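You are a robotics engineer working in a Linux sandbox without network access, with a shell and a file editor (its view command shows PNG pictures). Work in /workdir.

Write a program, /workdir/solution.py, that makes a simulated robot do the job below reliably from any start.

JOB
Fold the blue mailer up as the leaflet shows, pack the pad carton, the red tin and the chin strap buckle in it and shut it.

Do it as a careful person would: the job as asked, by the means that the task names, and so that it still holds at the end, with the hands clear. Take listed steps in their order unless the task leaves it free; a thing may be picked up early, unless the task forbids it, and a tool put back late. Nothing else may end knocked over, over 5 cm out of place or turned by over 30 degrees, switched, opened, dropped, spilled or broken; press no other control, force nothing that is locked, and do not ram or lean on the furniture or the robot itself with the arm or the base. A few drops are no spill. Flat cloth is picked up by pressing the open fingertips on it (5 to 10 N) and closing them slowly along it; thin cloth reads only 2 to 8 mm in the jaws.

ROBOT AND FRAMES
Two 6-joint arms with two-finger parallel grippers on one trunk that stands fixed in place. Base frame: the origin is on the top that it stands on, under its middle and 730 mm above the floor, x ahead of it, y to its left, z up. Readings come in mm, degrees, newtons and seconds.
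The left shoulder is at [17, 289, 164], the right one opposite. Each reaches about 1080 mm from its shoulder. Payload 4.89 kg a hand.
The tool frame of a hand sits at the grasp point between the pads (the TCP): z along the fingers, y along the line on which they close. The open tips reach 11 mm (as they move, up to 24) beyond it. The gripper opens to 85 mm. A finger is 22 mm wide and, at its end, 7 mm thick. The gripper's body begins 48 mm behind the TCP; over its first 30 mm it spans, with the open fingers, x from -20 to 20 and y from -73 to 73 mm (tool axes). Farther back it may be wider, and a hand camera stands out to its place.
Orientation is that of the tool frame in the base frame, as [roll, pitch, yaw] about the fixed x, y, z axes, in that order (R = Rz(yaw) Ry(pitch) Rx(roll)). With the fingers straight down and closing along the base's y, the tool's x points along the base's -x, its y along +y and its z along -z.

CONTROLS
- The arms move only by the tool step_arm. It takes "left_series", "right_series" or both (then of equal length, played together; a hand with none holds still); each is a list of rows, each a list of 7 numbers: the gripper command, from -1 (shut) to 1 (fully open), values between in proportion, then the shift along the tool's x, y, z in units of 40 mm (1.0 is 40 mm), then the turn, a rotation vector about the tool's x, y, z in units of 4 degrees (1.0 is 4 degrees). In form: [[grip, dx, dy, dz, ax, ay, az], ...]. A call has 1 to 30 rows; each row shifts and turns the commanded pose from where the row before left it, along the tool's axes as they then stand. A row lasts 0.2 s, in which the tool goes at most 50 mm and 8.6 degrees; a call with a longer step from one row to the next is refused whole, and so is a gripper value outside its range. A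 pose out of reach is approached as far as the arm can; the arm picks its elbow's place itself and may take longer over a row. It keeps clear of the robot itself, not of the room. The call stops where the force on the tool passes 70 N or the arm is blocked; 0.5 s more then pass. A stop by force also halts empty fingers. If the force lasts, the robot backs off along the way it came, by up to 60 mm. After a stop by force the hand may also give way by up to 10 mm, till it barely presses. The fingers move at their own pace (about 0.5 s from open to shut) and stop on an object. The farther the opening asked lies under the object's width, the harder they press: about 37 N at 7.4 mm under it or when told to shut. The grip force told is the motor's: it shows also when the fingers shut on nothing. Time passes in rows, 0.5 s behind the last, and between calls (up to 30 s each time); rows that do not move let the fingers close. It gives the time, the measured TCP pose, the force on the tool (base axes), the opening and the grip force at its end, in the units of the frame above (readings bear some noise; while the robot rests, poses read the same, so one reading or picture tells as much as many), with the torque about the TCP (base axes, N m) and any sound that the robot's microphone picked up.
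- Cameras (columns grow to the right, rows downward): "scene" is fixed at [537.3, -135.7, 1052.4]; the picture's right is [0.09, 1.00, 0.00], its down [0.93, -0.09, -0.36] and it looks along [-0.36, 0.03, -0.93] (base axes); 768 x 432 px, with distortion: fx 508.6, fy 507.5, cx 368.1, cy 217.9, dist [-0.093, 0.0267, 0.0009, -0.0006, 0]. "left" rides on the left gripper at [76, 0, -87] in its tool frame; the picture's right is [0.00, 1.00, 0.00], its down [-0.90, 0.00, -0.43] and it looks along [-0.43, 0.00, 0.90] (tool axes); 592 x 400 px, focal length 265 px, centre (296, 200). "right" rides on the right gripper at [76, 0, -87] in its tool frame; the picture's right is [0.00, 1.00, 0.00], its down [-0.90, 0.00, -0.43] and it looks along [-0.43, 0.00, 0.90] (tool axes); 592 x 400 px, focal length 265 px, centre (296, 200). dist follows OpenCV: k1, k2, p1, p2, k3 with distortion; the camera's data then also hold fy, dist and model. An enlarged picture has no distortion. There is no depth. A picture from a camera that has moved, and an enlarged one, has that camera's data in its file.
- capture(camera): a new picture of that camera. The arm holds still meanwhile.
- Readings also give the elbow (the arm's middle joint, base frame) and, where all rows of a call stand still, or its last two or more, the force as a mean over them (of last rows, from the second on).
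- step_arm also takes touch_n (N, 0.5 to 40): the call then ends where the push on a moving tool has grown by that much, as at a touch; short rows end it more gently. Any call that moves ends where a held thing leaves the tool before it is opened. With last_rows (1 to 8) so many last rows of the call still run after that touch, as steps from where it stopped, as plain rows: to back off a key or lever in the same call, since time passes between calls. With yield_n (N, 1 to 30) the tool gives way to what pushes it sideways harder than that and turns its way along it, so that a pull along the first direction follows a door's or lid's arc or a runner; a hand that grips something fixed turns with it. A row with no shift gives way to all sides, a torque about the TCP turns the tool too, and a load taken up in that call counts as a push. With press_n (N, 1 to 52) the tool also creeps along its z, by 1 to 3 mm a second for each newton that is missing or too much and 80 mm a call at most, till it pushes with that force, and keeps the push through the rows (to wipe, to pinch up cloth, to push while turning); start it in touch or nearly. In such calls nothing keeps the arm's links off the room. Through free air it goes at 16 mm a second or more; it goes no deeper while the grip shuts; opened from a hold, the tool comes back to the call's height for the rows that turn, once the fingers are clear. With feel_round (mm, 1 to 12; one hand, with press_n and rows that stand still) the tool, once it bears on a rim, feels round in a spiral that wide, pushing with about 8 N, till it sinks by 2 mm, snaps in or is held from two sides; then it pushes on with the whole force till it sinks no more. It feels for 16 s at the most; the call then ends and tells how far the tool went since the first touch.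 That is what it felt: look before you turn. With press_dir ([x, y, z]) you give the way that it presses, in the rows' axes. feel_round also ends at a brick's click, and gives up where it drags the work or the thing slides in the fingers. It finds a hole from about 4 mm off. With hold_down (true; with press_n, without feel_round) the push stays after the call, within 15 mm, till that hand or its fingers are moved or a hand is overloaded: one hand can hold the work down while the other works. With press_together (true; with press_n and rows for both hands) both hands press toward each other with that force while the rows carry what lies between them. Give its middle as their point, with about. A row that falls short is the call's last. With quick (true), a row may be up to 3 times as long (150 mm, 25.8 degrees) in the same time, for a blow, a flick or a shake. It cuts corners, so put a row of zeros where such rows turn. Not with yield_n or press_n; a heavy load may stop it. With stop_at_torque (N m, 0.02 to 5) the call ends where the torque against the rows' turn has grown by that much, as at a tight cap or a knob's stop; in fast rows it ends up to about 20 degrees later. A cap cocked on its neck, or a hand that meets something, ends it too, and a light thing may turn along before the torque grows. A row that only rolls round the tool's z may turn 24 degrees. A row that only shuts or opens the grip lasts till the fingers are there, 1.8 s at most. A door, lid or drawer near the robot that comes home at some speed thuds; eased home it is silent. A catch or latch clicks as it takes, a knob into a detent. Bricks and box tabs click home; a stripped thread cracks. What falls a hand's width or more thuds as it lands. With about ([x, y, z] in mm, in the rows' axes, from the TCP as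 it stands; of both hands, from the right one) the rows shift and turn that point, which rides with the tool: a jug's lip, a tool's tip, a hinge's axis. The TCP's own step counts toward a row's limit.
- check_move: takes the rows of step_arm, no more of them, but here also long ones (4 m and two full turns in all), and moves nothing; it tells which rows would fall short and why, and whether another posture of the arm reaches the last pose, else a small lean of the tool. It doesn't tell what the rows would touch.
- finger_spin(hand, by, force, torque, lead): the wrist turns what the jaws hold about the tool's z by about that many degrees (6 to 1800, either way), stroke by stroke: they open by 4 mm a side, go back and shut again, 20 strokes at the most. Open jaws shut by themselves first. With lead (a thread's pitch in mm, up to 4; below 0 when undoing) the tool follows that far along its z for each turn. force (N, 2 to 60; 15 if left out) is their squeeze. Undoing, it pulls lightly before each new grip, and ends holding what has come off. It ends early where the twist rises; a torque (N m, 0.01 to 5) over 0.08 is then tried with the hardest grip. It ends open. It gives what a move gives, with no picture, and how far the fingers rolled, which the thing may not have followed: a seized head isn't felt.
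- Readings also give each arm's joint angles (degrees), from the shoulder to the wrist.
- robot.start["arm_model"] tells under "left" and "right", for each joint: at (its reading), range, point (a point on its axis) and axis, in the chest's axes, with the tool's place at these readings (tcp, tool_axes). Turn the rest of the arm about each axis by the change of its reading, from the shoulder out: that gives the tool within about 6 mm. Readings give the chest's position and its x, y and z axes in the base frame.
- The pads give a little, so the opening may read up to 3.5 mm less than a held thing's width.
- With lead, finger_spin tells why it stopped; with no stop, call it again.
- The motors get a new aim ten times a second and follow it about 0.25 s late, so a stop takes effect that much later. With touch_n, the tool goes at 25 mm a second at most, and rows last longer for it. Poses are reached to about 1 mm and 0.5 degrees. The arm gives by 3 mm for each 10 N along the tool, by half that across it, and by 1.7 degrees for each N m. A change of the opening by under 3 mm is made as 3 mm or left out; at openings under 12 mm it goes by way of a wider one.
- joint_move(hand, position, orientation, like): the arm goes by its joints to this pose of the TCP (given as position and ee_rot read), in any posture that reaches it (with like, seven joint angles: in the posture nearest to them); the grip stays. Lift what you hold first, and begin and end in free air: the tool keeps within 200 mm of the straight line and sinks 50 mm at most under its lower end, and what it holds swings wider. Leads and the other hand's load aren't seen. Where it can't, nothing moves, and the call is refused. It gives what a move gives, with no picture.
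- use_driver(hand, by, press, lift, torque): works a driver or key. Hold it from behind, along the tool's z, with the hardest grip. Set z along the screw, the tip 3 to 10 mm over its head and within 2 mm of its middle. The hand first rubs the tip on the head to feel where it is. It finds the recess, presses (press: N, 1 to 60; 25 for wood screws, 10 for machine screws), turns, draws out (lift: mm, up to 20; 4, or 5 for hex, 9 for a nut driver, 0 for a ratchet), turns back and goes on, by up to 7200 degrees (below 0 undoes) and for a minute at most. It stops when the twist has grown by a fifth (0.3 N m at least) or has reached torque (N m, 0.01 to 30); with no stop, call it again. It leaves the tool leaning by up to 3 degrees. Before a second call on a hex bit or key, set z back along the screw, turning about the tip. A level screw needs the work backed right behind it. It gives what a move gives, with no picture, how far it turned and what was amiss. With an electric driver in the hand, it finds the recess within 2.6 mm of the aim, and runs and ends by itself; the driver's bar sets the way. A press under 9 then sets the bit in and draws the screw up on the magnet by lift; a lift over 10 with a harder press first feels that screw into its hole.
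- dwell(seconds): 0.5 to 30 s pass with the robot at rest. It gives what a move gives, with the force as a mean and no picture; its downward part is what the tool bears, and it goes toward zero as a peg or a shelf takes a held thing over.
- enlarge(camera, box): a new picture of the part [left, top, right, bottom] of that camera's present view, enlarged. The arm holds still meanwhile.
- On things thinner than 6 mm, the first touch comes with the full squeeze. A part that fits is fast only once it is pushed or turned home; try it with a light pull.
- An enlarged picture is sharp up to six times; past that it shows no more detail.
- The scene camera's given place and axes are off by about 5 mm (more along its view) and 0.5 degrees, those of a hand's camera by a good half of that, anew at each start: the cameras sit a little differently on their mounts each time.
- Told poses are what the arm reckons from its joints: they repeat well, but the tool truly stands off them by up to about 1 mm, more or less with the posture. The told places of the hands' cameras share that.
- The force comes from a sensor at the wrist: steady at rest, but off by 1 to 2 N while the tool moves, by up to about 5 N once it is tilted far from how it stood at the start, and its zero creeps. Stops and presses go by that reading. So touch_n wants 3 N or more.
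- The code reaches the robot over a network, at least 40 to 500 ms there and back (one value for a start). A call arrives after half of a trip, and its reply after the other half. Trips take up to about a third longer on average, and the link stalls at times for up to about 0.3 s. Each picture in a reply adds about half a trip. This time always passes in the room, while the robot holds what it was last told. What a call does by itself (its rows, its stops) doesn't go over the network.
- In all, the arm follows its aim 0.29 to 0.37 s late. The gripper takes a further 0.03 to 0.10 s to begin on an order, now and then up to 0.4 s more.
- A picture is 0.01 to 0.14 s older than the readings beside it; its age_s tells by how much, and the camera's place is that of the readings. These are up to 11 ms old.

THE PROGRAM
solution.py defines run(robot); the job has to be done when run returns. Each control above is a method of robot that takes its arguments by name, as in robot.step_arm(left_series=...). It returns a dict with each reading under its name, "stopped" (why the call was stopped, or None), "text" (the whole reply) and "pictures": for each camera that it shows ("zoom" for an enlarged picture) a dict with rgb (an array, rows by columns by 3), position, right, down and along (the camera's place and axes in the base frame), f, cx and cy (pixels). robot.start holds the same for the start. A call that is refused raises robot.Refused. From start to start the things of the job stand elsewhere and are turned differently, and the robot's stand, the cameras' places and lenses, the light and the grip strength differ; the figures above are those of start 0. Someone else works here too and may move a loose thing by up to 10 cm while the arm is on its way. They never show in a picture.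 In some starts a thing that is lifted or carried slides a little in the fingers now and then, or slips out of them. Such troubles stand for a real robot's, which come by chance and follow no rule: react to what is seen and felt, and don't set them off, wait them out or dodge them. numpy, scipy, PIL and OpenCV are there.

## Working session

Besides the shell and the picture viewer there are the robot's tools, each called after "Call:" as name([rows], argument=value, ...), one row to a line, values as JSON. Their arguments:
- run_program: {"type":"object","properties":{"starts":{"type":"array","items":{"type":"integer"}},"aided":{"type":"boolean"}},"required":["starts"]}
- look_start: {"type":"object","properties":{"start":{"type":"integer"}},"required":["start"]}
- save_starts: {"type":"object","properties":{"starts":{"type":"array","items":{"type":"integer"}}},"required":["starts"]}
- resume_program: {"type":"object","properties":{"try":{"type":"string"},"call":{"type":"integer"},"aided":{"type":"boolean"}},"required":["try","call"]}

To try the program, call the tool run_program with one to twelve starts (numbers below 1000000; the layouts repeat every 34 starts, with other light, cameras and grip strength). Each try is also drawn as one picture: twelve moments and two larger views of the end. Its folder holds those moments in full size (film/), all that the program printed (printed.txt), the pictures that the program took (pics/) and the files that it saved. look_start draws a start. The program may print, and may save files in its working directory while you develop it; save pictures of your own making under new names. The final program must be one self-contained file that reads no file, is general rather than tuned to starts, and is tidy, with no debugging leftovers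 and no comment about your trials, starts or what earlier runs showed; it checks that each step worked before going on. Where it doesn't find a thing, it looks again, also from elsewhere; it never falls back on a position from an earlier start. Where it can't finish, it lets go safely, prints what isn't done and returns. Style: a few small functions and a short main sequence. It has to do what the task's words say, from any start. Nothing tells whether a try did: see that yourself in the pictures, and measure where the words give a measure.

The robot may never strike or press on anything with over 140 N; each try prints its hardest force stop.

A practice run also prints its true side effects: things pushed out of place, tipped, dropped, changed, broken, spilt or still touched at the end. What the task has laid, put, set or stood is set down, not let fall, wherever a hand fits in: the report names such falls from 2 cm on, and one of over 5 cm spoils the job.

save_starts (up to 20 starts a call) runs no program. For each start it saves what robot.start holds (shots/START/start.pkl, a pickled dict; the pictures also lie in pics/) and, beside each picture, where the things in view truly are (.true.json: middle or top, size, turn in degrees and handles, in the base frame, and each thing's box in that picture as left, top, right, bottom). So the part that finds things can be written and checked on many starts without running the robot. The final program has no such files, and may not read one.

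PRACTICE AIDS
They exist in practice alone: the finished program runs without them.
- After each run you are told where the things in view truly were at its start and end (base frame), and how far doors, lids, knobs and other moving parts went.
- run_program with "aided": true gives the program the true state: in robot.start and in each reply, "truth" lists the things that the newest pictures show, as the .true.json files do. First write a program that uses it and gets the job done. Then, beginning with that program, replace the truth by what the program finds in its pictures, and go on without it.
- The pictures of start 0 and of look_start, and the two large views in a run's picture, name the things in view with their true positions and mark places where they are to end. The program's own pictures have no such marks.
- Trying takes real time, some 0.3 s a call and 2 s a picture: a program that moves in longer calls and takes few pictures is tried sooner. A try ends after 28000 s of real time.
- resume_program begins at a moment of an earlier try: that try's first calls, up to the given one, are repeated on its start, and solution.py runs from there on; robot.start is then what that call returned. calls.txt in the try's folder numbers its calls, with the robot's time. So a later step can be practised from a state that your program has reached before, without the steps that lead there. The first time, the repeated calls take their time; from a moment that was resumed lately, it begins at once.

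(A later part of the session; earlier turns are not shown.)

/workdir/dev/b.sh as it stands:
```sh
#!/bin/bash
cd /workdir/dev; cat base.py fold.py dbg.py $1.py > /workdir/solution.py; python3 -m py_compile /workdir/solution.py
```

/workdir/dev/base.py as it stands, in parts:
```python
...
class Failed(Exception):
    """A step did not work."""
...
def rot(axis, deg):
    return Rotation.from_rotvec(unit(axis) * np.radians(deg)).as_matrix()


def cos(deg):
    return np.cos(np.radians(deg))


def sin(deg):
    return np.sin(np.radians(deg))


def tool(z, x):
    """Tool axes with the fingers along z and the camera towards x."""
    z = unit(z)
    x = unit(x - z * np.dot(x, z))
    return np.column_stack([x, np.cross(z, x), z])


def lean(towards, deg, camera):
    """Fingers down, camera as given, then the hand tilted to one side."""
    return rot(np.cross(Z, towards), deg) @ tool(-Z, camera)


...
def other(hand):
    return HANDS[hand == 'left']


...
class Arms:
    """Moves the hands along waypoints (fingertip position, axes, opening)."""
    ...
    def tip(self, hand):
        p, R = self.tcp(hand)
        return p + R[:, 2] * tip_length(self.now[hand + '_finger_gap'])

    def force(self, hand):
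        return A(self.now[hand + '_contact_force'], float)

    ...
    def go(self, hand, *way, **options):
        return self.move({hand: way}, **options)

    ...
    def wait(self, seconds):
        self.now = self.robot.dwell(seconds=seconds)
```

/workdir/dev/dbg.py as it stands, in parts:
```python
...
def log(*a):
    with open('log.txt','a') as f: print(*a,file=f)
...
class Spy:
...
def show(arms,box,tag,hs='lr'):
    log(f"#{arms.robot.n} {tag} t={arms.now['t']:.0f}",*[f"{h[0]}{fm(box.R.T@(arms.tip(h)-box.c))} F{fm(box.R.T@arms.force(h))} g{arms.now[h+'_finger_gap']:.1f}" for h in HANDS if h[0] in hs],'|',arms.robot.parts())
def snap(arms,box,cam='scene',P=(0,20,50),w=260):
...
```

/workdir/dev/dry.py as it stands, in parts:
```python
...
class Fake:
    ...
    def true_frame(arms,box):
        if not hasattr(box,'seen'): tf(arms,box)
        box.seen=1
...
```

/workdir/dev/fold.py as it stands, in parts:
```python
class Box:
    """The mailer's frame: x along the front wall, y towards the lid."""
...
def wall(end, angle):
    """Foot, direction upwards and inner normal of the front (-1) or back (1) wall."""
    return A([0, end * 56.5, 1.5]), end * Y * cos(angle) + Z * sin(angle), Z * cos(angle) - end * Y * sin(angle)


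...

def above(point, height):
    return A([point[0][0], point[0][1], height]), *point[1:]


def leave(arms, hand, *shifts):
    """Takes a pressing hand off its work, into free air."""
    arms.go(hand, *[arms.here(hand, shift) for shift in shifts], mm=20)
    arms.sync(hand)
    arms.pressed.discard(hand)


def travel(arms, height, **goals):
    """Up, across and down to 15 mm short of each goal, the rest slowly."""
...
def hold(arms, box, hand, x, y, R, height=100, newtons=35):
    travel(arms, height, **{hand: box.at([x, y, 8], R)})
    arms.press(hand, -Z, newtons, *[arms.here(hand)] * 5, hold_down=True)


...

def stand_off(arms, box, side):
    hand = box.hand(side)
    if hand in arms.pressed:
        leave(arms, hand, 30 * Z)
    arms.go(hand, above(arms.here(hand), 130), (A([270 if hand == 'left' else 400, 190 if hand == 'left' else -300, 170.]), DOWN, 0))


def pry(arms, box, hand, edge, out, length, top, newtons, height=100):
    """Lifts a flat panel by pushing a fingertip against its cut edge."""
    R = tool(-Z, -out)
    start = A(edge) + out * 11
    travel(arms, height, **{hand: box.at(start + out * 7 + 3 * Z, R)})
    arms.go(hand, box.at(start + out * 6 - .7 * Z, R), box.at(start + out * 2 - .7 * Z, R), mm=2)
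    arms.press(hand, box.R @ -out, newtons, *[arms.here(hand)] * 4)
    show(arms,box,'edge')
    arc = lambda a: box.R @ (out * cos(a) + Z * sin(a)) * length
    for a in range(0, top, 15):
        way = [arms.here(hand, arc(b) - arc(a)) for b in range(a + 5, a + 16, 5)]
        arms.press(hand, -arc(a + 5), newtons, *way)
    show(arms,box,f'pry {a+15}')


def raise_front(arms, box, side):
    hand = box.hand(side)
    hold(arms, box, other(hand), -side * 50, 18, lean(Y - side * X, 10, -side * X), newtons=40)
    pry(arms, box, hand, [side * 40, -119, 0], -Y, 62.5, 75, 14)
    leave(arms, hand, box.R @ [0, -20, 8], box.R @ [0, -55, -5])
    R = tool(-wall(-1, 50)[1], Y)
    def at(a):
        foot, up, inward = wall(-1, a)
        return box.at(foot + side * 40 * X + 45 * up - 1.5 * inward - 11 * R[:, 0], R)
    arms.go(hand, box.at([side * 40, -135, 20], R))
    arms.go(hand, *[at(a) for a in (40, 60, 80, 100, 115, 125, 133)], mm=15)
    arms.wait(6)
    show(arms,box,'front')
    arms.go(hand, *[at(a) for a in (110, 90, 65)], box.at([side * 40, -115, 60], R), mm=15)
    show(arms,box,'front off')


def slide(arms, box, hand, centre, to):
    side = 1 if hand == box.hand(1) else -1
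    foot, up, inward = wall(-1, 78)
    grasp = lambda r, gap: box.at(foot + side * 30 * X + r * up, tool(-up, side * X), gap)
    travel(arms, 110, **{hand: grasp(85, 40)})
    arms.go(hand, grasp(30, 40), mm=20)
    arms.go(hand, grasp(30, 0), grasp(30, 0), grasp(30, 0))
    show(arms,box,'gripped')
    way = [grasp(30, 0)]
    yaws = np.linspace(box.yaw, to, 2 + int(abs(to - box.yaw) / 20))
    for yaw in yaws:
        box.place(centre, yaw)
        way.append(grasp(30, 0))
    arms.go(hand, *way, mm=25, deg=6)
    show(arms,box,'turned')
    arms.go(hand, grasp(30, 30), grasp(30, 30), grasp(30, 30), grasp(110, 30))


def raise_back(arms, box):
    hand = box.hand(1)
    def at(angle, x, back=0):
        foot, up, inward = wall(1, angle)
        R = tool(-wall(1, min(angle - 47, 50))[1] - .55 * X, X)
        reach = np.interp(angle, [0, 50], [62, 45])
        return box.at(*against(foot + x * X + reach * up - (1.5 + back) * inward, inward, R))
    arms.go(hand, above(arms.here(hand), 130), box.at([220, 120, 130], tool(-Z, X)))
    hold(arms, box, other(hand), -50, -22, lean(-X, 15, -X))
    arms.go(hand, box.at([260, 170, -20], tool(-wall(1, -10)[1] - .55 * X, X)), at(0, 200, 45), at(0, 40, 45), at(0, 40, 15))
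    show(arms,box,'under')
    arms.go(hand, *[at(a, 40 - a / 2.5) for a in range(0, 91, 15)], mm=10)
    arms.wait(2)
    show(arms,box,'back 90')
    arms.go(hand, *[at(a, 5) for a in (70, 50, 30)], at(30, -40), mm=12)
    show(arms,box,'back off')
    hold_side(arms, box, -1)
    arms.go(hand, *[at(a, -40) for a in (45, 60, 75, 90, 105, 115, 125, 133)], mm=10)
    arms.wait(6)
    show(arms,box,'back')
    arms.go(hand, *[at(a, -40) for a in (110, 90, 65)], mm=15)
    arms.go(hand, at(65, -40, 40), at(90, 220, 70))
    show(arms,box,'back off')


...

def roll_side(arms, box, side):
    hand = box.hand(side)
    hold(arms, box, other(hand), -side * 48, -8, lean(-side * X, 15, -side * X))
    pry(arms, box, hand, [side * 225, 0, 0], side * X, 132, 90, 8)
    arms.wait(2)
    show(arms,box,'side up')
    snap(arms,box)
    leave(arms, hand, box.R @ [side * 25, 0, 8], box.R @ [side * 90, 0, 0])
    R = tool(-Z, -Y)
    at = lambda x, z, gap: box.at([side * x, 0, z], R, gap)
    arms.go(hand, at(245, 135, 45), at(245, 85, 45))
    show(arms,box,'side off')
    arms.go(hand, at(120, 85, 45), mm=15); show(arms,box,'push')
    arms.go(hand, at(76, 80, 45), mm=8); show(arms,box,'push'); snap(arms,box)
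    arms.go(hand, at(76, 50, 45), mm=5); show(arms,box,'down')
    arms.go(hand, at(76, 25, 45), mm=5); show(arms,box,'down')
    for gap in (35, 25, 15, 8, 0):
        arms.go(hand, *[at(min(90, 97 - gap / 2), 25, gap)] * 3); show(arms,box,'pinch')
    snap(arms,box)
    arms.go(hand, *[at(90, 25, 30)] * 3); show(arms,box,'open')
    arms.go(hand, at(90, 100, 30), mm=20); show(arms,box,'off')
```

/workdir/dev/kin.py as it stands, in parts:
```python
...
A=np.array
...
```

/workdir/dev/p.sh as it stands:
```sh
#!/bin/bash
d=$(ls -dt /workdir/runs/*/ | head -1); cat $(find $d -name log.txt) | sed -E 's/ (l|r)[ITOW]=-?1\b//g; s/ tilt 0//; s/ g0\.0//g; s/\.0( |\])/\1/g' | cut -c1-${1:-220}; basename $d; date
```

View /workdir/runs/018_start0/film.png

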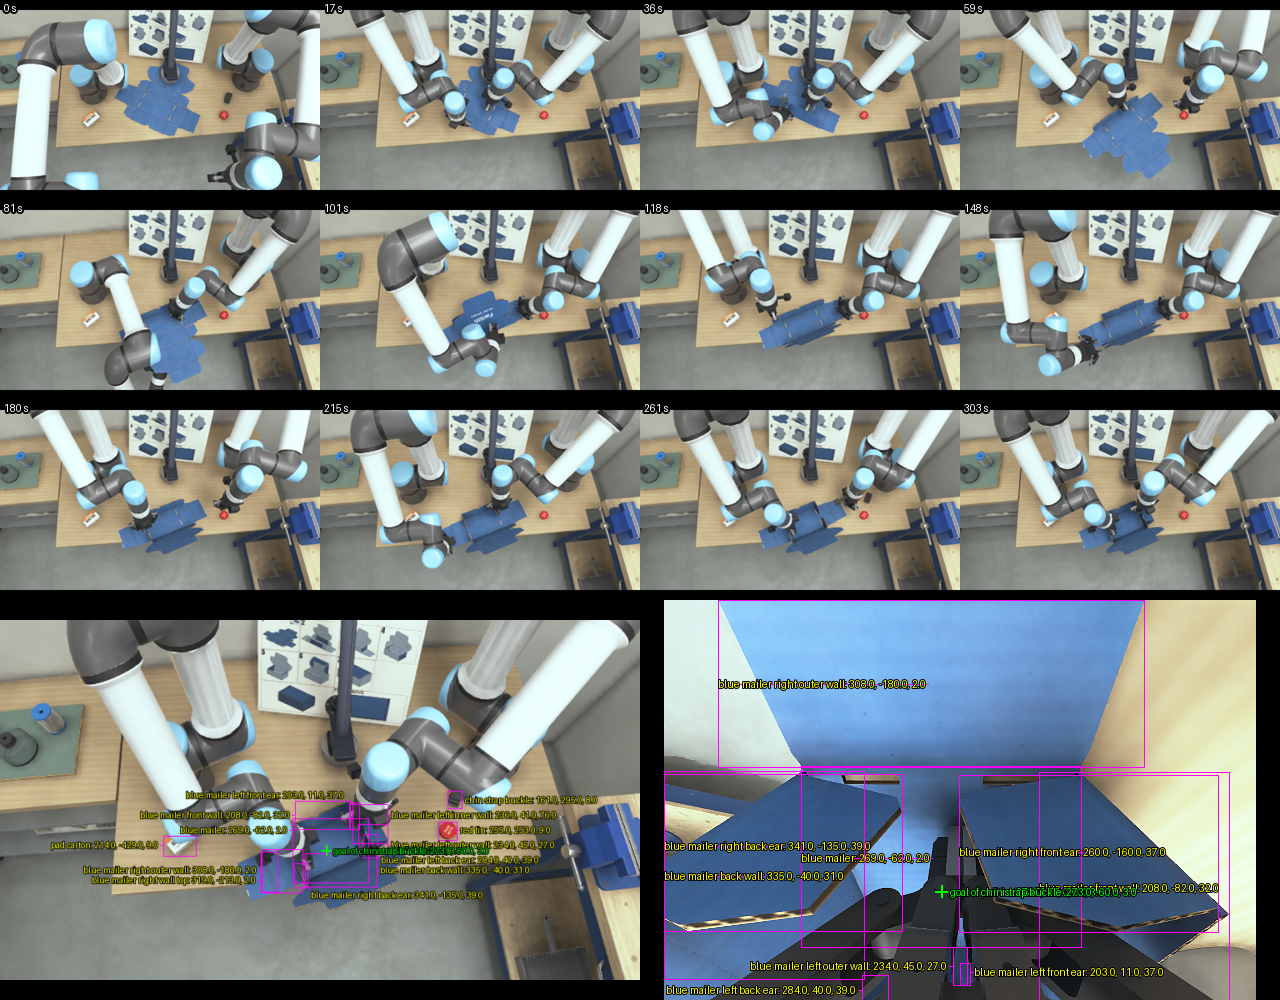

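```bash
cd /workdir; cat runs/019_start0/printed.txt | cut -c1-900 | tail -8; tail -3 runs/019_start0/calls.txt | cut -c1-400; ls runs/019_start0/film; cat dev/dry.py; cat dev/tile.py
```

```text
    arms.go(hand,at(a),at(a),at(a)); show(arms,box,str(a),'r')
    ~~~~~~~^^^^^^^^^^^^^^^^^^^^^^^^
  File "solution.py", line 142, in go
    return self.move({hand: way}, **options)
           ~~~~~~~~~^^^^^^^^^^^^^^^^^^^^^^^^
  File "solution.py", line 138, in move
    raise Failed(stopped)
<run_path>.Failed: stopped in row 3 (left hand): the force on the tool passed its limit at 70 N (the readings are from after the stop); the commanded pose is now the measured one
16 30.3 s step_arm
17 31.6 s step_arm
18 32.8 s step_arm
00_0s.png
01_6s.png
02_6s.png
03_11s.png
04_11s.png
05_17s.png
06_17s.png
07_22s.png
08_22s.png
09_29s.png
10_29s.png
11_33s.png
"""kinematic dry run: python3 dev/dry.py start [start...]"""
import sys,pickle,json,os,importlib,traceback,numpy as np
sys.path[:0]=['/workdir','/workdir/dev']; os.chdir('/workdir/tmp')
from kin import *
from scipy.spatial.transform import Rotation as Rot
E=float(os.environ.get('EDGE',350))
LIM=A([[-170,170],[-95,112],[2,164],[-66,273],[-170,170],[-175,175]])
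class Fake:
    class Refused(Exception): pass
    def __init__(s,n):
        s.start=pickle.load(open(f'/workdir/shots/{n}/start.pkl','rb')); s.start['truth']=json.load(open(f'/workdir/shots/{n}/pics/000_scene.true.json'))['things']
        s.P={h:(A(s.start[h+'_position'],float),Rot.from_euler('xyz',s.start[h+'_ee_rot'],degrees=True).as_matrix()) for h in('left','right')}
        s.g={h:85 for h in s.P}; s.t=0; s.n=0; s.bad={}; s.q={}
        x=380; s.vice=[(A([x-85,428,216.]),A([x+85,428,216.]),10),(A([x,420,216.]),A([x,500,216.]),20),(A([x-50,510,240.]),A([x+50,510,240.]),35),(A([x-110,500,150.]),A([x+400,500,150.]),25)]
        s.vice=[(a+[E-350,dy,0],b+[E-350,dy,0],r) for a,b,r in s.vice for dy in(0,-50)]
    def reply(s):
        r={'t':s.t,'stopped':None,'text':'','pictures':s.start['pictures']}; s.n+=1
        for h,(p,R) in s.P.items(): r.update({h+'_position':p,h+'_ee_rot':Rot.from_matrix(R).as_euler('xyz',degrees=True),h+'_finger_gap':s.g[h],h+'_contact_force':[0,0,0],h+'_finger_force':0})
        return r
    def warn(s,k,v):
        st=[f for f in traceback.extract_stack() if f.filename.endswith('solution.py') and f.name not in('f','move','go','press')]
        key=('>'.join(f'{f.name}:{f.lineno}' for f in st[:3]),k)
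        s.bad[key]=min(v,s.bad.get(key,1e9))
    def check(s):
        C={}
        for h,(p,R) in s.P.items():
            o=ik(h,p,R)
            if o is None: s.warn(h+' unreachable',-1); continue
            q,c=o; m=np.minimum(q-LIM[:,0],LIM[:,1]-q); m[4]=min(m[4],q[4]-12,168-q[4])
            if h in s.q and abs(q-s.q[h]).max()>40: s.warn(h+' jump',-abs(q-s.q[h]).max())
            s.q[h]=q
            if m.min()<5: s.warn(f'{h} q{m.argmin()+1}',m.min())
            hc=handcaps(p,R); C[h]=c+hc
            d=clear(c[:3],c[5:]+hc)
            if d[0]<35: s.warn(f'{h} self {d[1:]}',d[0])
            d=clear(C[h][2:],s.vice)
            if d[0]<25: s.warn(f'{h} vice {d[1:]}',d[0])
            d=clear(C[h][2:],POLE)
            if d[0]<25: s.warn(f'{h} pole {d[1:]}',d[0])
        if len(C)==2:
            d=clear(C['left'][2:],C['right'][2:])
            if d[0]<25: s.warn(f'arms {d[1:]}',d[0])
    def step_arm(s,left_series=None,right_series=None,**kw):
        S={h:v for h,v in(('left',left_series),('right',right_series)) if v}; n=max(map(len,S.values())); assert n<=30
        for i in range(n):
            for h,rows in S.items():
                r=A(rows[i]); p,R=s.P[h]
                if np.linalg.norm(r[1:4])*40>50 or np.linalg.norm(r[4:])*4>8.6: s.warn('row too long',-1)
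                s.P[h]=p+R@r[1:4]*40,R@Rot.from_rotvec(r[4:]*4,degrees=True).as_matrix(); s.g[h]=(r[0]+1)*42.5
            if i%2==0 or i==n-1: s.check()
        s.t+=n*.2+.8; return s.reply()
    def dwell(s,seconds): s.t+=seconds+.3; return s.reply()
    def capture(s,**k): return s.reply()
    enlarge=capture
if __name__=='__main__':
    import solution as S
    S.EDGE=E
    tf=S.true_frame if not os.environ.get("NOTF") else (lambda a,b:0)
    def true_frame(arms,box):
        if not hasattr(box,'seen'): tf(arms,box)
        box.seen=1
    S.true_frame=true_frame
    for n in map(int,sys.argv[1:]):
        f=Fake(n); S.run(f); print('start',n,'t',round(f.t),'calls',f.n)
        B={}
        for (w,k),v in f.bad.items():
            if v<B.get(k,(1e9,))[0]: B[k]=(v,w)
        for k,(v,w) in B.items(): print('  ',k,round(v),w)
import cv2,glob,numpy as np,sys,os
# tile.py run [first last cols width]
run=sys.argv[1]
if run=='last': run=sorted(glob.glob('/workdir/runs/*'),key=os.path.getmtime)[-1]
elif not run.startswith('/'): run=sorted(glob.glob(f'/workdir/runs/{run}*'))[0]
f=[x for x in sorted(glob.glob(run+'/pics/*.png')) if not os.path.basename(x).startswith('000')]
a=int(sys.argv[2]) if len(sys.argv)>2 else 0; b=int(sys.argv[3]) if len(sys.argv)>3 else 99
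cols=int(sys.argv[4]) if len(sys.argv)>4 else 3; w=int(sys.argv[5]) if len(sys.argv)>5 else 600
n=len(f); f=f[a:b]; h=int(w*.62); ims=[]
for x in f:
    im=cv2.imread(x); s=min(w/im.shape[1],h/im.shape[0]); im=cv2.resize(im,None,fx=s,fy=s,interpolation=cv2.INTER_AREA if s<1 else cv2.INTER_CUBIC)
    o=np.zeros((h,w,3),np.uint8); o[:im.shape[0],:im.shape[1]]=im[:h,:w]; cv2.putText(o,os.path.basename(x)[:-4],(3,16),0,.55,(0,0,255),2); ims.append(o)
while len(ims)%cols: ims.append(np.zeros((h,w,3),np.uint8))
cv2.imwrite('/workdir/tmp/a.png',np.vstack([np.hstack(ims[i:i+cols]) for i in range(0,len(ims),cols)])); print(run,n)
```

View /workdir/runs/019_start0/film.png

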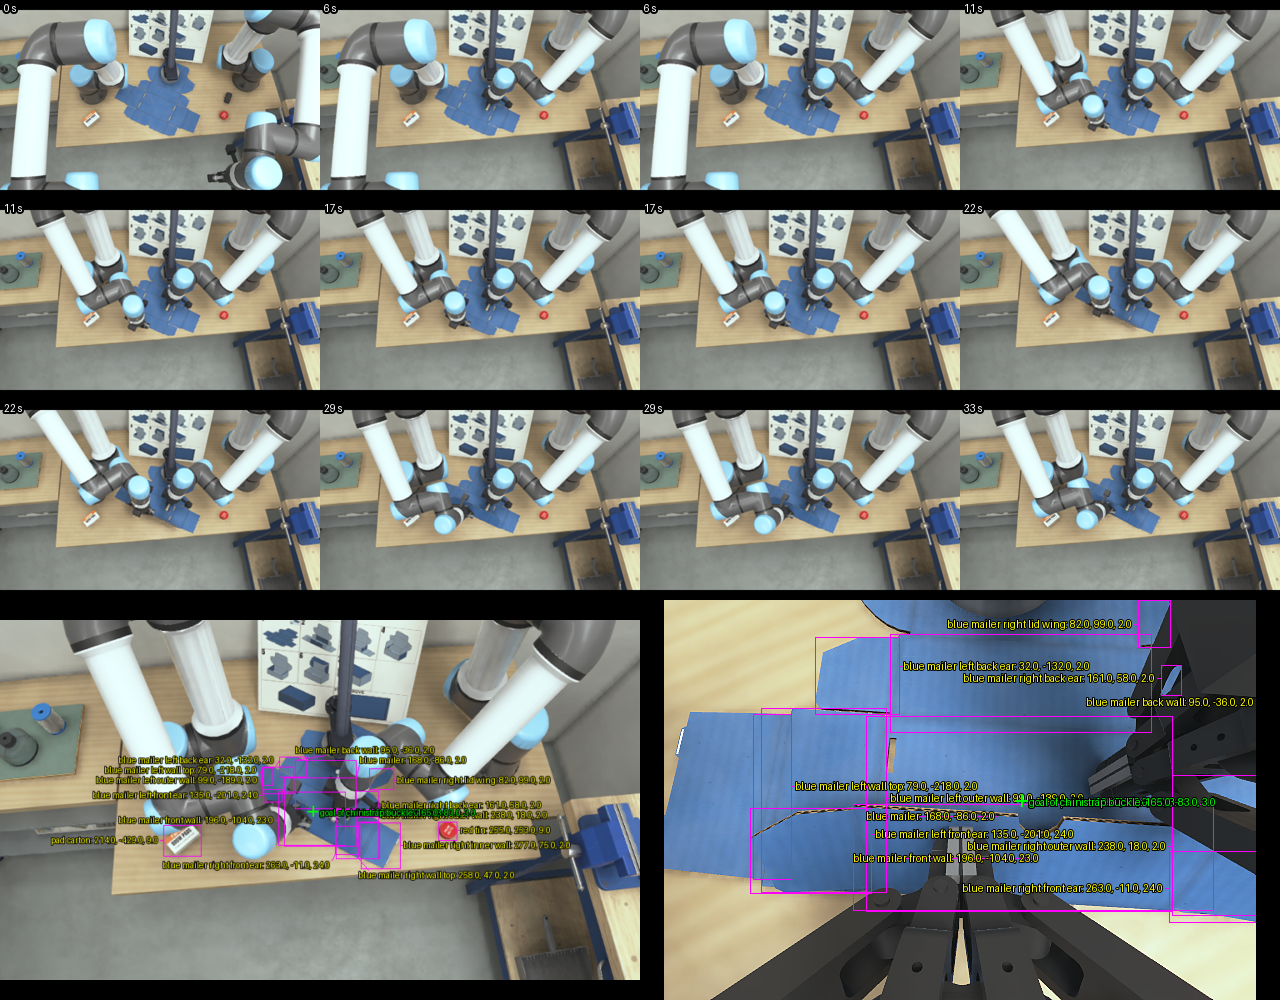

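```bash
cd /workdir; cat > dev/e7.py <<'EOF'
def against(point, push, R):
    return point - push * (np.abs(push @ R[:, :2]) @ [11, 7.5]), R
def run(robot):
    robot=Spy(robot); arms=Arms(robot); box=Box((174,-87),59.3); hand='right'; side=-1
    arms.pressed={'left','right'}
    leave(arms, hand, box.R @ [0, -20, 8], box.R @ [0, -55, -5])
    hold(arms, box, 'left', 65, 38, lean(.3*Y + X, 15, X), newtons=35, height=40)
    R = tool(-wall(-1, 55)[1], Y)
    def at(a):
        foot, up, inward = wall(-1, a)
        return box.at(*against(foot + side * 40 * X + 48 * up - 1.5 * inward,inward,R))
    arms.go(hand, box.at([side * 40, -135, 20], R))
    arms.go(hand, *[at(a) for a in (40, 60, 80, 100, 115, 125, 133)], mm=15)
    show(arms,box,'133')
    for a in (138,141,144,147,150):
        arms.go(hand,at(a),at(a),at(a)); show(arms,box,str(a))
        if np.linalg.norm(arms.force(hand))>22: break
    arms.wait(6); show(arms,box,'held'); snap(arms,box)
    arms.go(hand, *[at(a) for a in (130,110, 90, 65)], box.at([side * 40, -115, 60], R), mm=15)
    show(arms,box,'front off'); arms.wait(10); snap(arms,box)
EOF
dev/b.sh e7
```

```text
(no output)
```

Call:
resume_program(try="018_start0", call=12, aided=true)

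```text
start 0: the program ran to its end; ended at 62 s after 18 calls; force stops 0; side effects: spares box is still touched; picture: runs/020_start0/film.png
truly, at the start (base frame, mm): blue mailer middle [175.0, -87.0, 2.0], turned 60.0 degrees; pad carton middle [214.0, -429.0, 9.0], turned 128.0 degrees; blue mailer inside top [171.0, -85.0, 3.0], turned 60.0 degrees; red tin middle [255.0, 253.0, 9.0], turned 139.0 degrees; chin strap buckle middle [161.0, 295.0, 8.0], turned -29.0 degrees; vice screw bar middle [380.0, 428.0, 216.0], turned to -0.0 degrees (shut 0.0, open 200.0); blue mailer right inner wall middle [272.0, 81.0, 2.0], turned to 0.0 degrees (shut 90.0, open 0.0); blue mailer right front ear middle [307.0, -31.0, 2.0], turned to -0.0 degrees (shut 90.0, open 0.0); blue mailer right wall top middle [255.0, 51.0, 2.0], turned to 0.0 degrees (shut 90.0, open 0.0); vice jaw middle [380.0, 502.0, 240.0], slid to -0.0 (shut 0.0, open 80.0); blue mailer right outer wall middle [237.0, 21.0, 2.0], turned to -0.0 degrees (shut 90.0, open 0.0)
truly, at the end (base frame, mm): blue mailer middle [173.0, -87.0, 2.0], turned 58.0 degrees; pad carton middle [214.0, -429.0, 9.0], turned 128.0 degrees; blue mailer inside top [169.0, -85.0, 3.0], turned 58.0 degrees; red tin middle [255.0, 253.0, 9.0], turned 139.0 degrees; chin strap buckle middle [161.0, 295.0, 8.0], turned -29.0 degrees; blue mailer right back ear middle [160.0, 56.0, 2.0], turned to 0.1 degrees (shut 90.0, open 0.0); blue mailer right outer wall middle [238.0, 19.0, 2.0], turned to 0.1 degrees (shut 90.0, open 0.0); blue mailer back wall middle [98.0, -41.0, 2.0], turned to 0.1 degrees (shut 90.0, open 0.0); blue mailer front wall middle [222.0, -118.0, 33.0], turned to 86.2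 degrees (shut 90.0, open 0.0); blue mailer right wall top middle [257.0, 48.0, 2.0], turned to -0.0 degrees (shut 90.0, open 0.0); blue mailer right front ear middle [286.0, -23.0, 31.0], turned to -10.3 degrees (shut 90.0, open 0.0); blue mailer left front ear middle [166.0, -218.0, 31.0], turned to -10.3 degrees (shut 90.0, open 0.0); blue mailer right inner wall middle [275.0, 77.0, 2.0], turned to -0.0 degrees (shut 90.0, open 0.0); blue mailer right lid wing middle [80.0, 94.0, 2.0], turned to 0.0 degrees (shut 90.0, open 0.0); blue mailer lid middle [24.0, 5.0, 2.0], turned to -0.0 degrees (shut 90.0, open 0.0); blue mailer left outer wall middle [107.0, -194.0, 2.0], turned to 0.0 degrees (shut 90.0, open 0.0)
truly, parts that move: vice screw bar turns from 0 (shut) to 200 (open) degrees: -0 at the start, -0 to -0 on the way, -0 at the end; blue mailer right inner wall turns from 90 (shut) to 0 (open) degrees: 0 at the start, 0 to 0 on the way, -0 at the end; blue mailer right front ear turns from 90 (shut) to 0 (open) degrees: -0 at the start, -24.1 to -0 on the way, -10.3 at the end; blue mailer right wall top turns from 90 (shut) to 0 (open) degrees: 0 at the start, 0 to 0 on the way, -0 at the end; vice jaw slides from 0 (shut) to 80 (open) mm: -0 at the start, -0 to -0 on the way, -0 at the end; blue mailer right outer wall turns from 90 (shut) to 0 (open) degrees: -0 at the start, -0 to 0.1 on the way, 0.1 at the end; blue mailer front wall turns from 90 (shut) to 0 (open) degrees: 76.6 at the start, 35.9 to 145.1 on the way, 86.2 at the end; blue mailer back wall turns from 90 (shut) to 0 (open) degrees: 0 at the start, 0 to 0.1 on the way, 0.1 at the end
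```

```bash
cd /workdir; dev/p.sh
```

```text
#7 133 t=35 l[64.8 37.8 4.5] F[1.4 7.3 35.4] r[-40.2 -26.4 39.6] F[1.7 -3.2 -0.6] | M[172 -87 2] 58 F=132
#8 138 t=36 l[64.8 37.8 4.5] F[0.9 7.4 35.3] r[-40.2 -23 36.6] F[0.8 -4.4 -0.5] | M[172 -87 2] 58 F=136 lFE=-3 rFE=-3
#9 141 t=37 l[64.8 37.8 4.5] F[1.1 7.4 35.3] r[-40.3 -21.4 34.8] F[-0.5 -4.5 3] | M[172 -87 2] 58 F=138 lFE=-7 rFE=-7
#10 144 t=39 l[64.9 37.7 4.5] F[0.7 7.4 35.3] r[-40.2 -19.4 33] F[-0.5 -5.3 3.9] | M[172 -87 2] 58 F=141 lFE=-12 rFE=-12
#11 147 t=40 l[64.9 37.7 4.5] F[0.9 7.4 35.1] r[-40.2 -18.2 31] F[-1.9 -4.4 6.3] | M[172 -87 2] 58 F=143 lFE=-17 rFE=-17
#12 150 t=41 l[64.8 37.6 4.5] F[0.4 7.1 35.2] r[-40.2 -17.1 29.8] F[-0.9 -5 6.6] | M[172 -87 2] 58 F=145 lFE=-22 rFE=-22
#13 held t=48 l[64.8 37.5 4.5] F[0.8 7 35.4] r[-40.2 -16.8 29.5] F[-0.7 -4.6 5.9] | M[172 -87 2] 58 F=145 lFE=-24 rFE=-24
#15 snap M[172 -87 2] 58 F=145 lFE=-24 rFE=-24
#16 front off t=51 l[64.9 37.5 4.5] F[0.6 6.5 35] r[-40.7 -114.8 60.1] F[0.9 -0.1 -2.7] | M[172 -87 2] 58 F=86 lFE=-10 rFE=-10
#18 snap M[173 -87 2] 58 F=86 lFE=-10 rFE=-10
020_start0
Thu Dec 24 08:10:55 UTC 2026
```

```bash
cd /workdir; cp dev/fold.py dev/old/fold_018.py; python3 - <<'EOF'
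import re
s=open('dev/fold.py').read()
a=s.index('def against'); b=s.index('def above')
s=s[:a]+'''def against(point, push, R):
    """The place of shut fingertips that push on a point of a panel."""
    return point - push * (np.abs(push @ R[:, :2]) @ [11, 7.5]), R


'''+s[b:]
a=s.index('def raise_front'); b=s.index('def slide')
s=s[:a]+'''def sweep(box, hinge, flat, up, reach, R):
    """The fingertips' waypoint on a panel's outer face, by its angle and a distance from it."""
    def at(angle, off=0):
        out, push = flat * cos(angle) + up * sin(angle), up * cos(angle) - flat * sin(angle)
        return box.at(*against(hinge + reach * out - (1.5 + off) * push, push, R))
    return at


def overfold(arms, box, hand, at, first, top, last):
    """Folds a panel well past its place, so that it springs back to it."""
    arms.go(hand, *[at(a) for a in np.linspace(first, top, int((top - first) / 8))], mm=15)
    arms.wait(5)
    show(arms,box,'top')
    arms.go(hand, *[at(a) for a in np.linspace(top, last, int((top - last) / 10))], mm=15)
    show(arms,box,'back')


def raise_front(arms, box, side):
    hand = box.hand(side)
    hold(arms, box, other(hand), -side * 62, 30, lean(.5 * Y - side * X, 15, -side * X), newtons=45)
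    pry(arms, box, hand, [side * 40, -119, 0], -Y, 62.5, 75, 14)
    leave(arms, hand, box.R @ [0, -20, 8], box.R @ [0, -55, -5])
    R = tool(-wall(-1, 55)[1], Y)
    at = sweep(box, A([side * 40, -56.5, 1.5]), -Y, Z, 48, R)
    arms.go(hand, box.at([side * 40, -135, 20], R))
    overfold(arms, box, hand, at, 40, 149, 65)
    arms.go(hand, box.at([side * 40, -115, 60], R))


'''+s[b:]
s=s.replace("foot, up, inward = wall(-1, 78)","foot, up, inward = wall(-1, 85)")
a=s.index("    arms.go(hand, *[at(a, -40) for a in (45"); b=s.index('def roll_side')
s=s[:a]+'''    overfold(arms, box, hand, lambda a: at(a, -40), 45, 149, 65)
    arms.go(hand, at(65, -40, 40), at(90, 220, 70))
    show(arms,box,'back off')


def fold_ears(arms, box, side):
    hand = box.hand(side)
    hold_base(arms, box, -side)
    for end in (-1, 1):
        foot, up, inward = wall(end, 85)
        R = tool(-A([side * .7, -end * .2, .68]), -Y)
        at = sweep(box, foot + side * 90 * X + 33 * up, side * X, inward, 38, R)
        clear = lambda point, mm: (point[0] - point[1][:, 2] * mm, *point[1:])
        travel(arms, 100, **{hand: clear(at(-15, 12), 60)})
        arms.go(hand, at(-15, 12))
        overfold(arms, box, hand, at, -15, 152, 70)
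        arms.go(hand, clear(at(70), 60))
        show(arms,box,'ear off')


'''+s[b:]
s=s.replace('''def stand_off''','''def hold_base(arms, box, side):
    hold(arms, box, box.hand(side), side * 48, -8, lean(side * X, 15, side * X))


def stand_off''')
s=s.replace("    hold(arms, box, other(hand), -side * 48, -8, lean(-side * X, 15, -side * X))\n    pry","    pry")
open('dev/fold.py','w').write(s)
EOF
cat > dev/e6.py <<'EOF'
EDGE=350
def run(robot):
    robot=Spy(robot); arms=Arms(robot); box=Box((0,0),90); true_frame(arms,box)
    raise_front(arms,box,-1)
    stand_off(arms,box,1); true_frame(arms,box)
    slide(arms,box,'right',(EDGE-80,-60),-72); true_frame(arms,box)
    raise_back(arms,box); true_frame(arms,box)
    fold_ears(arms,box,1)
    stand_off(arms,box,-1); true_frame(arms,box)
    fold_ears(arms,box,-1)
    stand_off(arms,box,-1); snap(arms,box); true_frame(arms,box)
    roll_side(arms,box,-1)
    snap(arms,box,'left');snap(arms,box,'right')
    log('real',time.time()-robot.t0)
EOF
dev/b.sh e6; python3 dev/dry.py 0; EDGE=400 python3 dev/dry.py 0; sed -n '/^def raise_back/,/^def fold_ears/p' dev/fold.py
```

```text
start 0 t 255 calls 111
   right self (1, 5) 26 run:396>fold_ears:314
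   left q3 -10 run:398>fold_ears:316
   left self (2, 1) -58 run:398>fold_ears:313>travel:198
   left jump -61 run:398>fold_ears:314
   left self (1, 1) -72 run:398>fold_ears:316
start 0 t 255 calls 111
   left q3 -6 run:398>fold_ears:316
   left self (2, 1) -36 run:398>fold_ears:313>travel:198
   left self (1, 1) -42 run:398>fold_ears:316
def raise_back(arms, box):
    hand = box.hand(1)
    def at(angle, x, back=0):
        foot, up, inward = wall(1, angle)
        R = tool(-wall(1, min(angle - 47, 50))[1] - .55 * X, X)
        reach = np.interp(angle, [0, 50], [62, 45])
        return box.at(*against(foot + x * X + reach * up - (1.5 + back) * inward, inward, R))
    arms.go(hand, above(arms.here(hand), 130), box.at([220, 120, 130], tool(-Z, X)))
    hold(arms, box, other(hand), -50, -22, lean(-X, 15, -X))
    arms.go(hand, box.at([260, 170, -20], tool(-wall(1, -10)[1] - .55 * X, X)), at(0, 200, 45), at(0, 40, 45), at(0, 40, 15))
    show(arms,box,'under')
    arms.go(hand, *[at(a, 40 - a / 2.5) for a in range(0, 91, 15)], mm=10)
    arms.wait(2)
    show(arms,box,'back 90')
    arms.go(hand, *[at(a, 5) for a in (70, 50, 30)], at(30, -40), mm=12)
    show(arms,box,'back off')
    hold_side(arms, box, -1)
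    overfold(arms, box, hand, lambda a: at(a, -40), 45, 149, 65)
    arms.go(hand, at(65, -40, 40), at(90, 220, 70))
    show(arms,box,'back off')


def fold_ears(arms, box, side):
```

```bash
cd /workdir; python3 - <<'EOF'
s=open('dev/fold.py').read()
s=s.replace("R = tool(-A([side * .7, -end * .2, .68]), -Y)","R = tool(-A([side * .6, -.45, 1] if end > 0 else [side * .25, 0, 1]), side * X)")
s=s.replace("foot + side * 90 * X + 33 * up","foot + side * 90 * X + 36 * up")
open('dev/fold.py','w').write(s)
EOF
dev/b.sh e6; python3 dev/dry.py 0; EDGE=400 python3 dev/dry.py 0
```

```text
start 0 t 253 calls 111
   right self (2, 1) 1 run:396>fold_ears:315>overfold:249
   right q3 1 run:396>fold_ears:315>overfold:249
   right self (1, 1) 20 run:396>fold_ears:315>overfold:246
   left self (1, 1) 20 run:398>fold_ears:313>travel:198
   left q3 4 run:398>fold_ears:313>travel:198
start 0 t 254 calls 111
```

```bash
cd /workdir; python3 - <<'EOF'
s=open('dev/fold.py').read()
s=s.replace("""        R = tool(-A([side * .6, -.45, 1] if end > 0 else [side * .25, 0, 1]), side * X)
""","""        def R(angle):
            out = side * X if end < 0 else rot(-side * Z, np.clip(angle, 0, 90)) @ X * side
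            return lean(out, 10 if end < 0 else np.interp(angle, [15, 80], [32, 12]), out)
""")
s=s.replace("return box.at(*against(hinge + reach * out - (1.5 + off) * push, push, R))","return box.at(*against(hinge + reach * out - (1.5 + off) * push, push, R(angle)))")
s=s.replace("-Y, Z, 48, R)","-Y, Z, 48, lambda angle: R)")
open('dev/fold.py','w').write(s)
EOF
dev/b.sh e6; python3 dev/dry.py 0; EDGE=400 python3 dev/dry.py 0
```

```text
start 0 t 257 calls 111
   arms (9, 6) 18 run:398>fold_ears:317>overfold:246
   left vice (3, 1) 17 run:400>fold_ears:316
   left self (1, 1) 29 run:400>fold_ears:317>overfold:246
   arms (6, 9) 18 run:400>fold_ears:317>overfold:246
start 0 t 258 calls 111
   arms (9, 6) 18 run:398>fold_ears:317>overfold:246
   left vice (3, 1) 25 run:400>fold_ears:316
   arms (6, 9) 18 run:400>fold_ears:317>overfold:246
```

```bash
cd /workdir; python3 - <<'EOF'
s=open('dev/fold.py').read()
s=s.replace("""            return lean(out, 10 if end < 0 else np.interp(angle, [15, 80], [32, 12]), out)
""","""            return tool(-Z - side * X * .18 - out * (0 if end < 0 else np.interp(angle, [15, 80], [.45, .2])), out)
""")
open('dev/fold.py','w').write(s)
EOF
dev/b.sh e6; python3 dev/dry.py 0; EDGE=400 python3 dev/dry.py 0
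```

```text
start 0 t 257 calls 111
   left vice (3, 1) 17 run:400>fold_ears:316
   left self (1, 1) 29 run:400>fold_ears:317>overfold:246
start 0 t 257 calls 111
```

Call:
run_program(starts=[0], aided=true)

```text
start 0: the program crashed; ended at 67 s after 28 calls; force stops 0; side effects: pressed on wally- with the arm or base; picture: runs/021_start0/film.png
truly, at the start (base frame, mm): blue mailer middle [175.0, -87.0, 2.0], turned 60.0 degrees; pad carton middle [214.0, -429.0, 9.0], turned 128.0 degrees; blue mailer inside top [171.0, -85.0, 3.0], turned 60.0 degrees; red tin middle [255.0, 253.0, 9.0], turned 139.0 degrees; chin strap buckle middle [161.0, 295.0, 8.0], turned -29.0 degrees; vice screw bar middle [380.0, 428.0, 216.0], turned to -0.0 degrees (shut 0.0, open 200.0); blue mailer right inner wall middle [272.0, 81.0, 2.0], turned to 0.0 degrees (shut 90.0, open 0.0); blue mailer right front ear middle [307.0, -31.0, 2.0], turned to -0.0 degrees (shut 90.0, open 0.0); blue mailer right wall top middle [255.0, 51.0, 2.0], turned to 0.0 degrees (shut 90.0, open 0.0); vice jaw middle [380.0, 502.0, 240.0], slid to -0.0 (shut 0.0, open 80.0); blue mailer right outer wall middle [237.0, 21.0, 2.0], turned to -0.0 degrees (shut 90.0, open 0.0)
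truly, at the end (base frame, mm): blue mailer middle [173.0, -87.0, 2.0], turned 58.0 degrees; pad carton middle [214.0, -429.0, 9.0], turned 128.0 degrees; blue mailer inside top [169.0, -85.0, 3.0], turned 58.0 degrees; red tin middle [255.0, 253.0, 9.0], turned 139.0 degrees; blue mailer left front ear middle [186.0, -231.0, 2.0], turned to 0.0 degrees (shut 90.0, open 0.0); blue mailer left outer wall middle [107.0, -194.0, 2.0], turned to 0.2 degrees (shut 90.0, open 0.0); blue mailer left wall top middle [89.0, -223.0, 2.0], turned to -0.0 degrees (shut 90.0, open 0.0); blue mailer front wall middle [247.0, -133.0, 2.0], turned to 0.0 degrees (shut 90.0, open 0.0); blue mailer left inner wall middle [71.0, -253.0, 2.0], turned to -0.0 degrees (shut 90.0, open 0.0); blue mailer right inner wall middle [275.0, 78.0, 2.0], turned to -0.0 degrees (shut 90.0, open 0.0); blue mailer left back ear middle [39.0, -140.0, 2.0], turned to -0.0 degrees (shut 90.0, open 0.0); blue mailer right wall top middle [257.0, 49.0, 2.0], turned to -0.0 degrees (shut 90.0, open 0.0); blue mailer back wall middle [98.0, -41.0, 2.0], turned to 0.0 degrees (shut 90.0, open 0.0); blue mailer right back ear middle [159.0, 56.0, 2.0], turned to 0.1 degrees (shut 90.0, open 0.0); blue mailer right outer wall middle [238.0, 19.0, 2.0], turned to 0.1 degrees (shut 90.0, open 0.0); vice screw bar middle [380.0, 428.0, 216.0], turned to -0.0 degrees (shut 0.0, open 200.0)
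truly, parts that move: vice screw bar turns from 0 (shut) to 200 (open) degrees: -0 at the start, -0 to -0 on the way, -0 at the end; blue mailer right inner wall turns from 90 (shut) to 0 (open) degrees: 0 at the start, 0 to 0 on the way, -0 at the end; blue mailer right front ear turns from 90 (shut) to 0 (open) degrees: -0 at the start, -0 to -0 on the way, 0 at the end; blue mailer right wall top turns from 90 (shut) to 0 (open) degrees: 0 at the start, 0 to 0 on the way, -0 at the end; vice jaw slides from 0 (shut) to 80 (open) mm: -0 at the start, -0 to -0 on the way, -0 at the end; blue mailer right outer wall turns from 90 (shut) to 0 (open) degrees: -0 at the start, -0 to 0.1 on the way, 0.1 at the end; blue mailer right back ear turns from 90 (shut) to 0 (open) degrees: 0 at the start, 0 to 0.1 on the way, 0.1 at the end; blue mailer back wall turns from 90 (shut) to 0 (open) degrees: -0 at the start, -0 to 0.1 on the way, 0 at the end
Traceback (most recent call last):
  File "solution.py", line 397, in run
    raise_back(arms,box); true_frame(arms,box)
    ~~~~~~~~~~^^^^^^^^^^
  File "solution.py", line 290, in raise_back
    arms.go(hand, above(arms.here(hand), 130), box.at([220, 120, 130], tool(-Z, X)))
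    ~~~~~~~^^^^^^^^^^^^^^^^^^^^^^^^^^^^^^^^^^^^^^^^^^^^^^^^^^^^^^^^^^^^^^^^^^^^^^^^^
  File "solution.py", line 142, in go
    return self.move({hand: way}, **options)
           ~~~~~~~~~^^^^^^^^^^^^^^^^^^^^^^^^
  File "solution.py", line 138, in move
    raise Failed(stopped)
<run_path>.Failed: stopped in row 14 (right hand): the arm was blocked (upper arm on something outside); the commanded pose is now the measured one
```

```bash
cd /workdir; dev/p.sh
```

```text
#7 edge t=16 l[62.1 29.5 4.5] F[2 10.7 44.4] r[-40.6 -129.2 0.2] F[-4.4 -14.6 0.4] | M[174 -87 2] 59 
#12 pry 75 t=22 l[61.9 29.5 4.5] F[1.5 10.8 44.2] r[-39.9 -51.8 27] F[-0.1 0.2 -0.8] | M[172 -87 2] 58 
#16 top t=35 l[62.1 28.9 4.3] F[1.1 9.2 44.1] r[-40.7 -16.2 27.8] F[0.9 0.4 -2.1] | M[173 -87 2] 58 
#17 back t=38 l[62.1 28.9 4.3] F[1.3 9.4 44.4] r[-40.7 -88.1 39.8] F[0.6 0.1 -1.7] | M[173 -87 2] 58 
#24 gripped t=53 l[286.6 65.3 169.4] F[-0 1.4 0.4] r[-29.9 -59.3 30.9] F[-0.1 0 -1.1] | M[173 -87 2] 58 
#26 turned t=61 l[-238.5 77 169.4] F[-1.1 -0.9 0.3] r[-29.6 -58.6 31] F[0.6 0.5 0.3] | M[173 -87 2] 58 
  STOP 28 stopped in row 14 (right hand): the arm was blocked (upper arm on something outside); the commanded pose is now the measured one
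021_start0
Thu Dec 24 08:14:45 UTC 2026
```

```bash
cd /workdir; python3 - <<'EOF'
s=open('dev/fold.py').read()
s=s.replace("""    hold(arms, box, other(hand), -side * 62, 30, lean(.5 * Y - side * X, 15, -side * X), newtons=45)
    pry(arms, box, hand, [side * 40, -119, 0], -Y, 62.5, 75, 14)
    leave(arms, hand, box.R @ [0, -20, 8], box.R @ [0, -55, -5])
""","""    hold(arms, box, other(hand), -side * 35, 15, lean(.4 * Y - side * X, 18, -side * X), newtons=48)
    pry(arms, box, hand, [side * 27, -119, 0], -Y, 62.5, 75, 13)
    leave(arms, hand, box.R @ [0, -20, 8], box.R @ [0, -55, -5])
    hold(arms, box, other(hand), -side * 65, 38, lean(.3 * Y - side * X, 15, -side * X), height=30)
""")
s=s.replace("""    show(arms,box,f'pry {a+15}')
""","""    show(arms,box,f'pry {a+15}')
    if abs(arms.tip(hand)[2] - length * sin(top)) > 12:
        raise Failed('the fingertip slipped off the edge')
""")
open('dev/fold.py','w').write(s)
EOF
dev/b.sh e6; python3 dev/dry.py 0; EDGE=400 python3 dev/dry.py 0
```

```text
start 0 t 263 calls 115
   left vice (3, 1) 17 run:403>fold_ears:319
   left self (1, 1) 29 run:403>fold_ears:320>overfold:248
start 0 t 263 calls 115
```

Call:
run_program(starts=[0], aided=true)

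```text
start 0: the program crashed; ended at 236 s after 96 calls; force stops 0; side effects: spares box is still touched; picture: runs/022_start0/film.png
truly, at the start (base frame, mm): blue mailer middle [175.0, -87.0, 2.0], turned 60.0 degrees; pad carton middle [214.0, -429.0, 9.0], turned 128.0 degrees; blue mailer inside top [171.0, -85.0, 3.0], turned 60.0 degrees; red tin middle [255.0, 253.0, 9.0], turned 139.0 degrees; chin strap buckle middle [161.0, 295.0, 8.0], turned -29.0 degrees; vice screw bar middle [380.0, 428.0, 216.0], turned to -0.0 degrees (shut 0.0, open 200.0); blue mailer right inner wall middle [272.0, 81.0, 2.0], turned to 0.0 degrees (shut 90.0, open 0.0); blue mailer right front ear middle [307.0, -31.0, 2.0], turned to -0.0 degrees (shut 90.0, open 0.0); blue mailer right wall top middle [255.0, 51.0, 2.0], turned to 0.0 degrees (shut 90.0, open 0.0); vice jaw middle [380.0, 502.0, 240.0], slid to -0.0 (shut 0.0, open 80.0); blue mailer right outer wall middle [237.0, 21.0, 2.0], turned to -0.0 degrees (shut 90.0, open 0.0)
truly, at the end (base frame, mm): blue mailer middle [270.0, -62.0, 2.0], turned -72.0 degrees; pad carton middle [214.0, -429.0, 9.0], turned 128.0 degrees; blue mailer inside top [274.0, -61.0, 3.0], turned -72.0 degrees; red tin middle [255.0, 253.0, 9.0], turned 139.0 degrees; chin strap buckle middle [161.0, 295.0, 8.0], turned -29.0 degrees; blue mailer right front ear middle [261.0, -162.0, 37.0], turned to 84.2 degrees (shut 90.0, open 0.0); blue mailer right back ear middle [338.0, -138.0, 37.0], turned to 82.3 degrees (shut 90.0, open 0.0); blue mailer right outer wall middle [309.0, -181.0, 2.0], turned to 0.1 degrees (shut 90.0, open 0.0); blue mailer front wall middle [209.0, -82.0, 32.0], turned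 to 75.6 degrees (shut 90.0, open 0.0); blue mailer left lid wing middle [322.0, 65.0, 115.0], turned to 0.1 degrees (shut 90.0, open 0.0); blue mailer back wall middle [332.0, -42.0, 32.0], turned to 74.2 degrees (shut 90.0, open 0.0); blue mailer left back ear middle [280.0, 39.0, 37.0], turned to 82.0 degrees (shut 90.0, open 0.0); blue mailer left front ear middle [204.0, 13.0, 37.0], turned to 84.2 degrees (shut 90.0, open 0.0); blue mailer right wall top middle [320.0, -214.0, 2.0], turned to -0.0 degrees (shut 90.0, open 0.0); blue mailer lid middle [354.0, -35.0, 115.0], turned to 0.1 degrees (shut 90.0, open 0.0); blue mailer left outer wall middle [231.0, 57.0, 2.0], turned to 0.7 degrees (shut 90.0, open 0.0)
truly, parts that move: vice screw bar turns from 0 (shut) to 200 (open) degrees: -0 at the start, -0 to -0 on the way, -0 at the end; blue mailer right inner wall turns from 90 (shut) to 0 (open) degrees: 0 at the start, 0 to 0 on the way, -0 at the end; blue mailer right front ear turns from 90 (shut) to 0 (open) degrees: -0 at the start, -21.4 to 144.3 on the way, 84.2 at the end; blue mailer right wall top turns from 90 (shut) to 0 (open) degrees: 0 at the start, 0 to 0 on the way, -0 at the end; vice jaw slides from 0 (shut) to 80 (open) mm: -0 at the start, -0 to -0 on the way, -0 at the end; blue mailer right outer wall turns from 90 (shut) to 0 (open) degrees: -0 at the start, -0 to 0.2 on the way, 0.1 at the end; blue mailer back wall turns from 90 (shut) to 0 (open) degrees: -0 at the start, -0 to 143.1 on the way, 74.2 at the end; blue mailer right back ear turns from 90 (shut) to 0 (open) degrees: 0 at the start, -14.6 to 141.4 on the way, 82.3 at the end
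Traceback (most recent call last):
  File "solution.py", line 405, in run
    roll_side(arms,box,-1)
    ~~~~~~~~~^^^^^^^^^^^^^
  File "solution.py", line 327, in roll_side
    pry(arms, box, hand, [side * 225, 0, 0], side * X, 132, 90, 8)
    ~~~^^^^^^^^^^^^^^^^^^^^^^^^^^^^^^^^^^^^^^^^^^^^^^^^^^^^^^^^^^^
  File "solution.py", line 235, in pry
    raise Failed('the fingertip slipped off the edge')
<run_path>.Failed: the fingertip slipped off the edge
```

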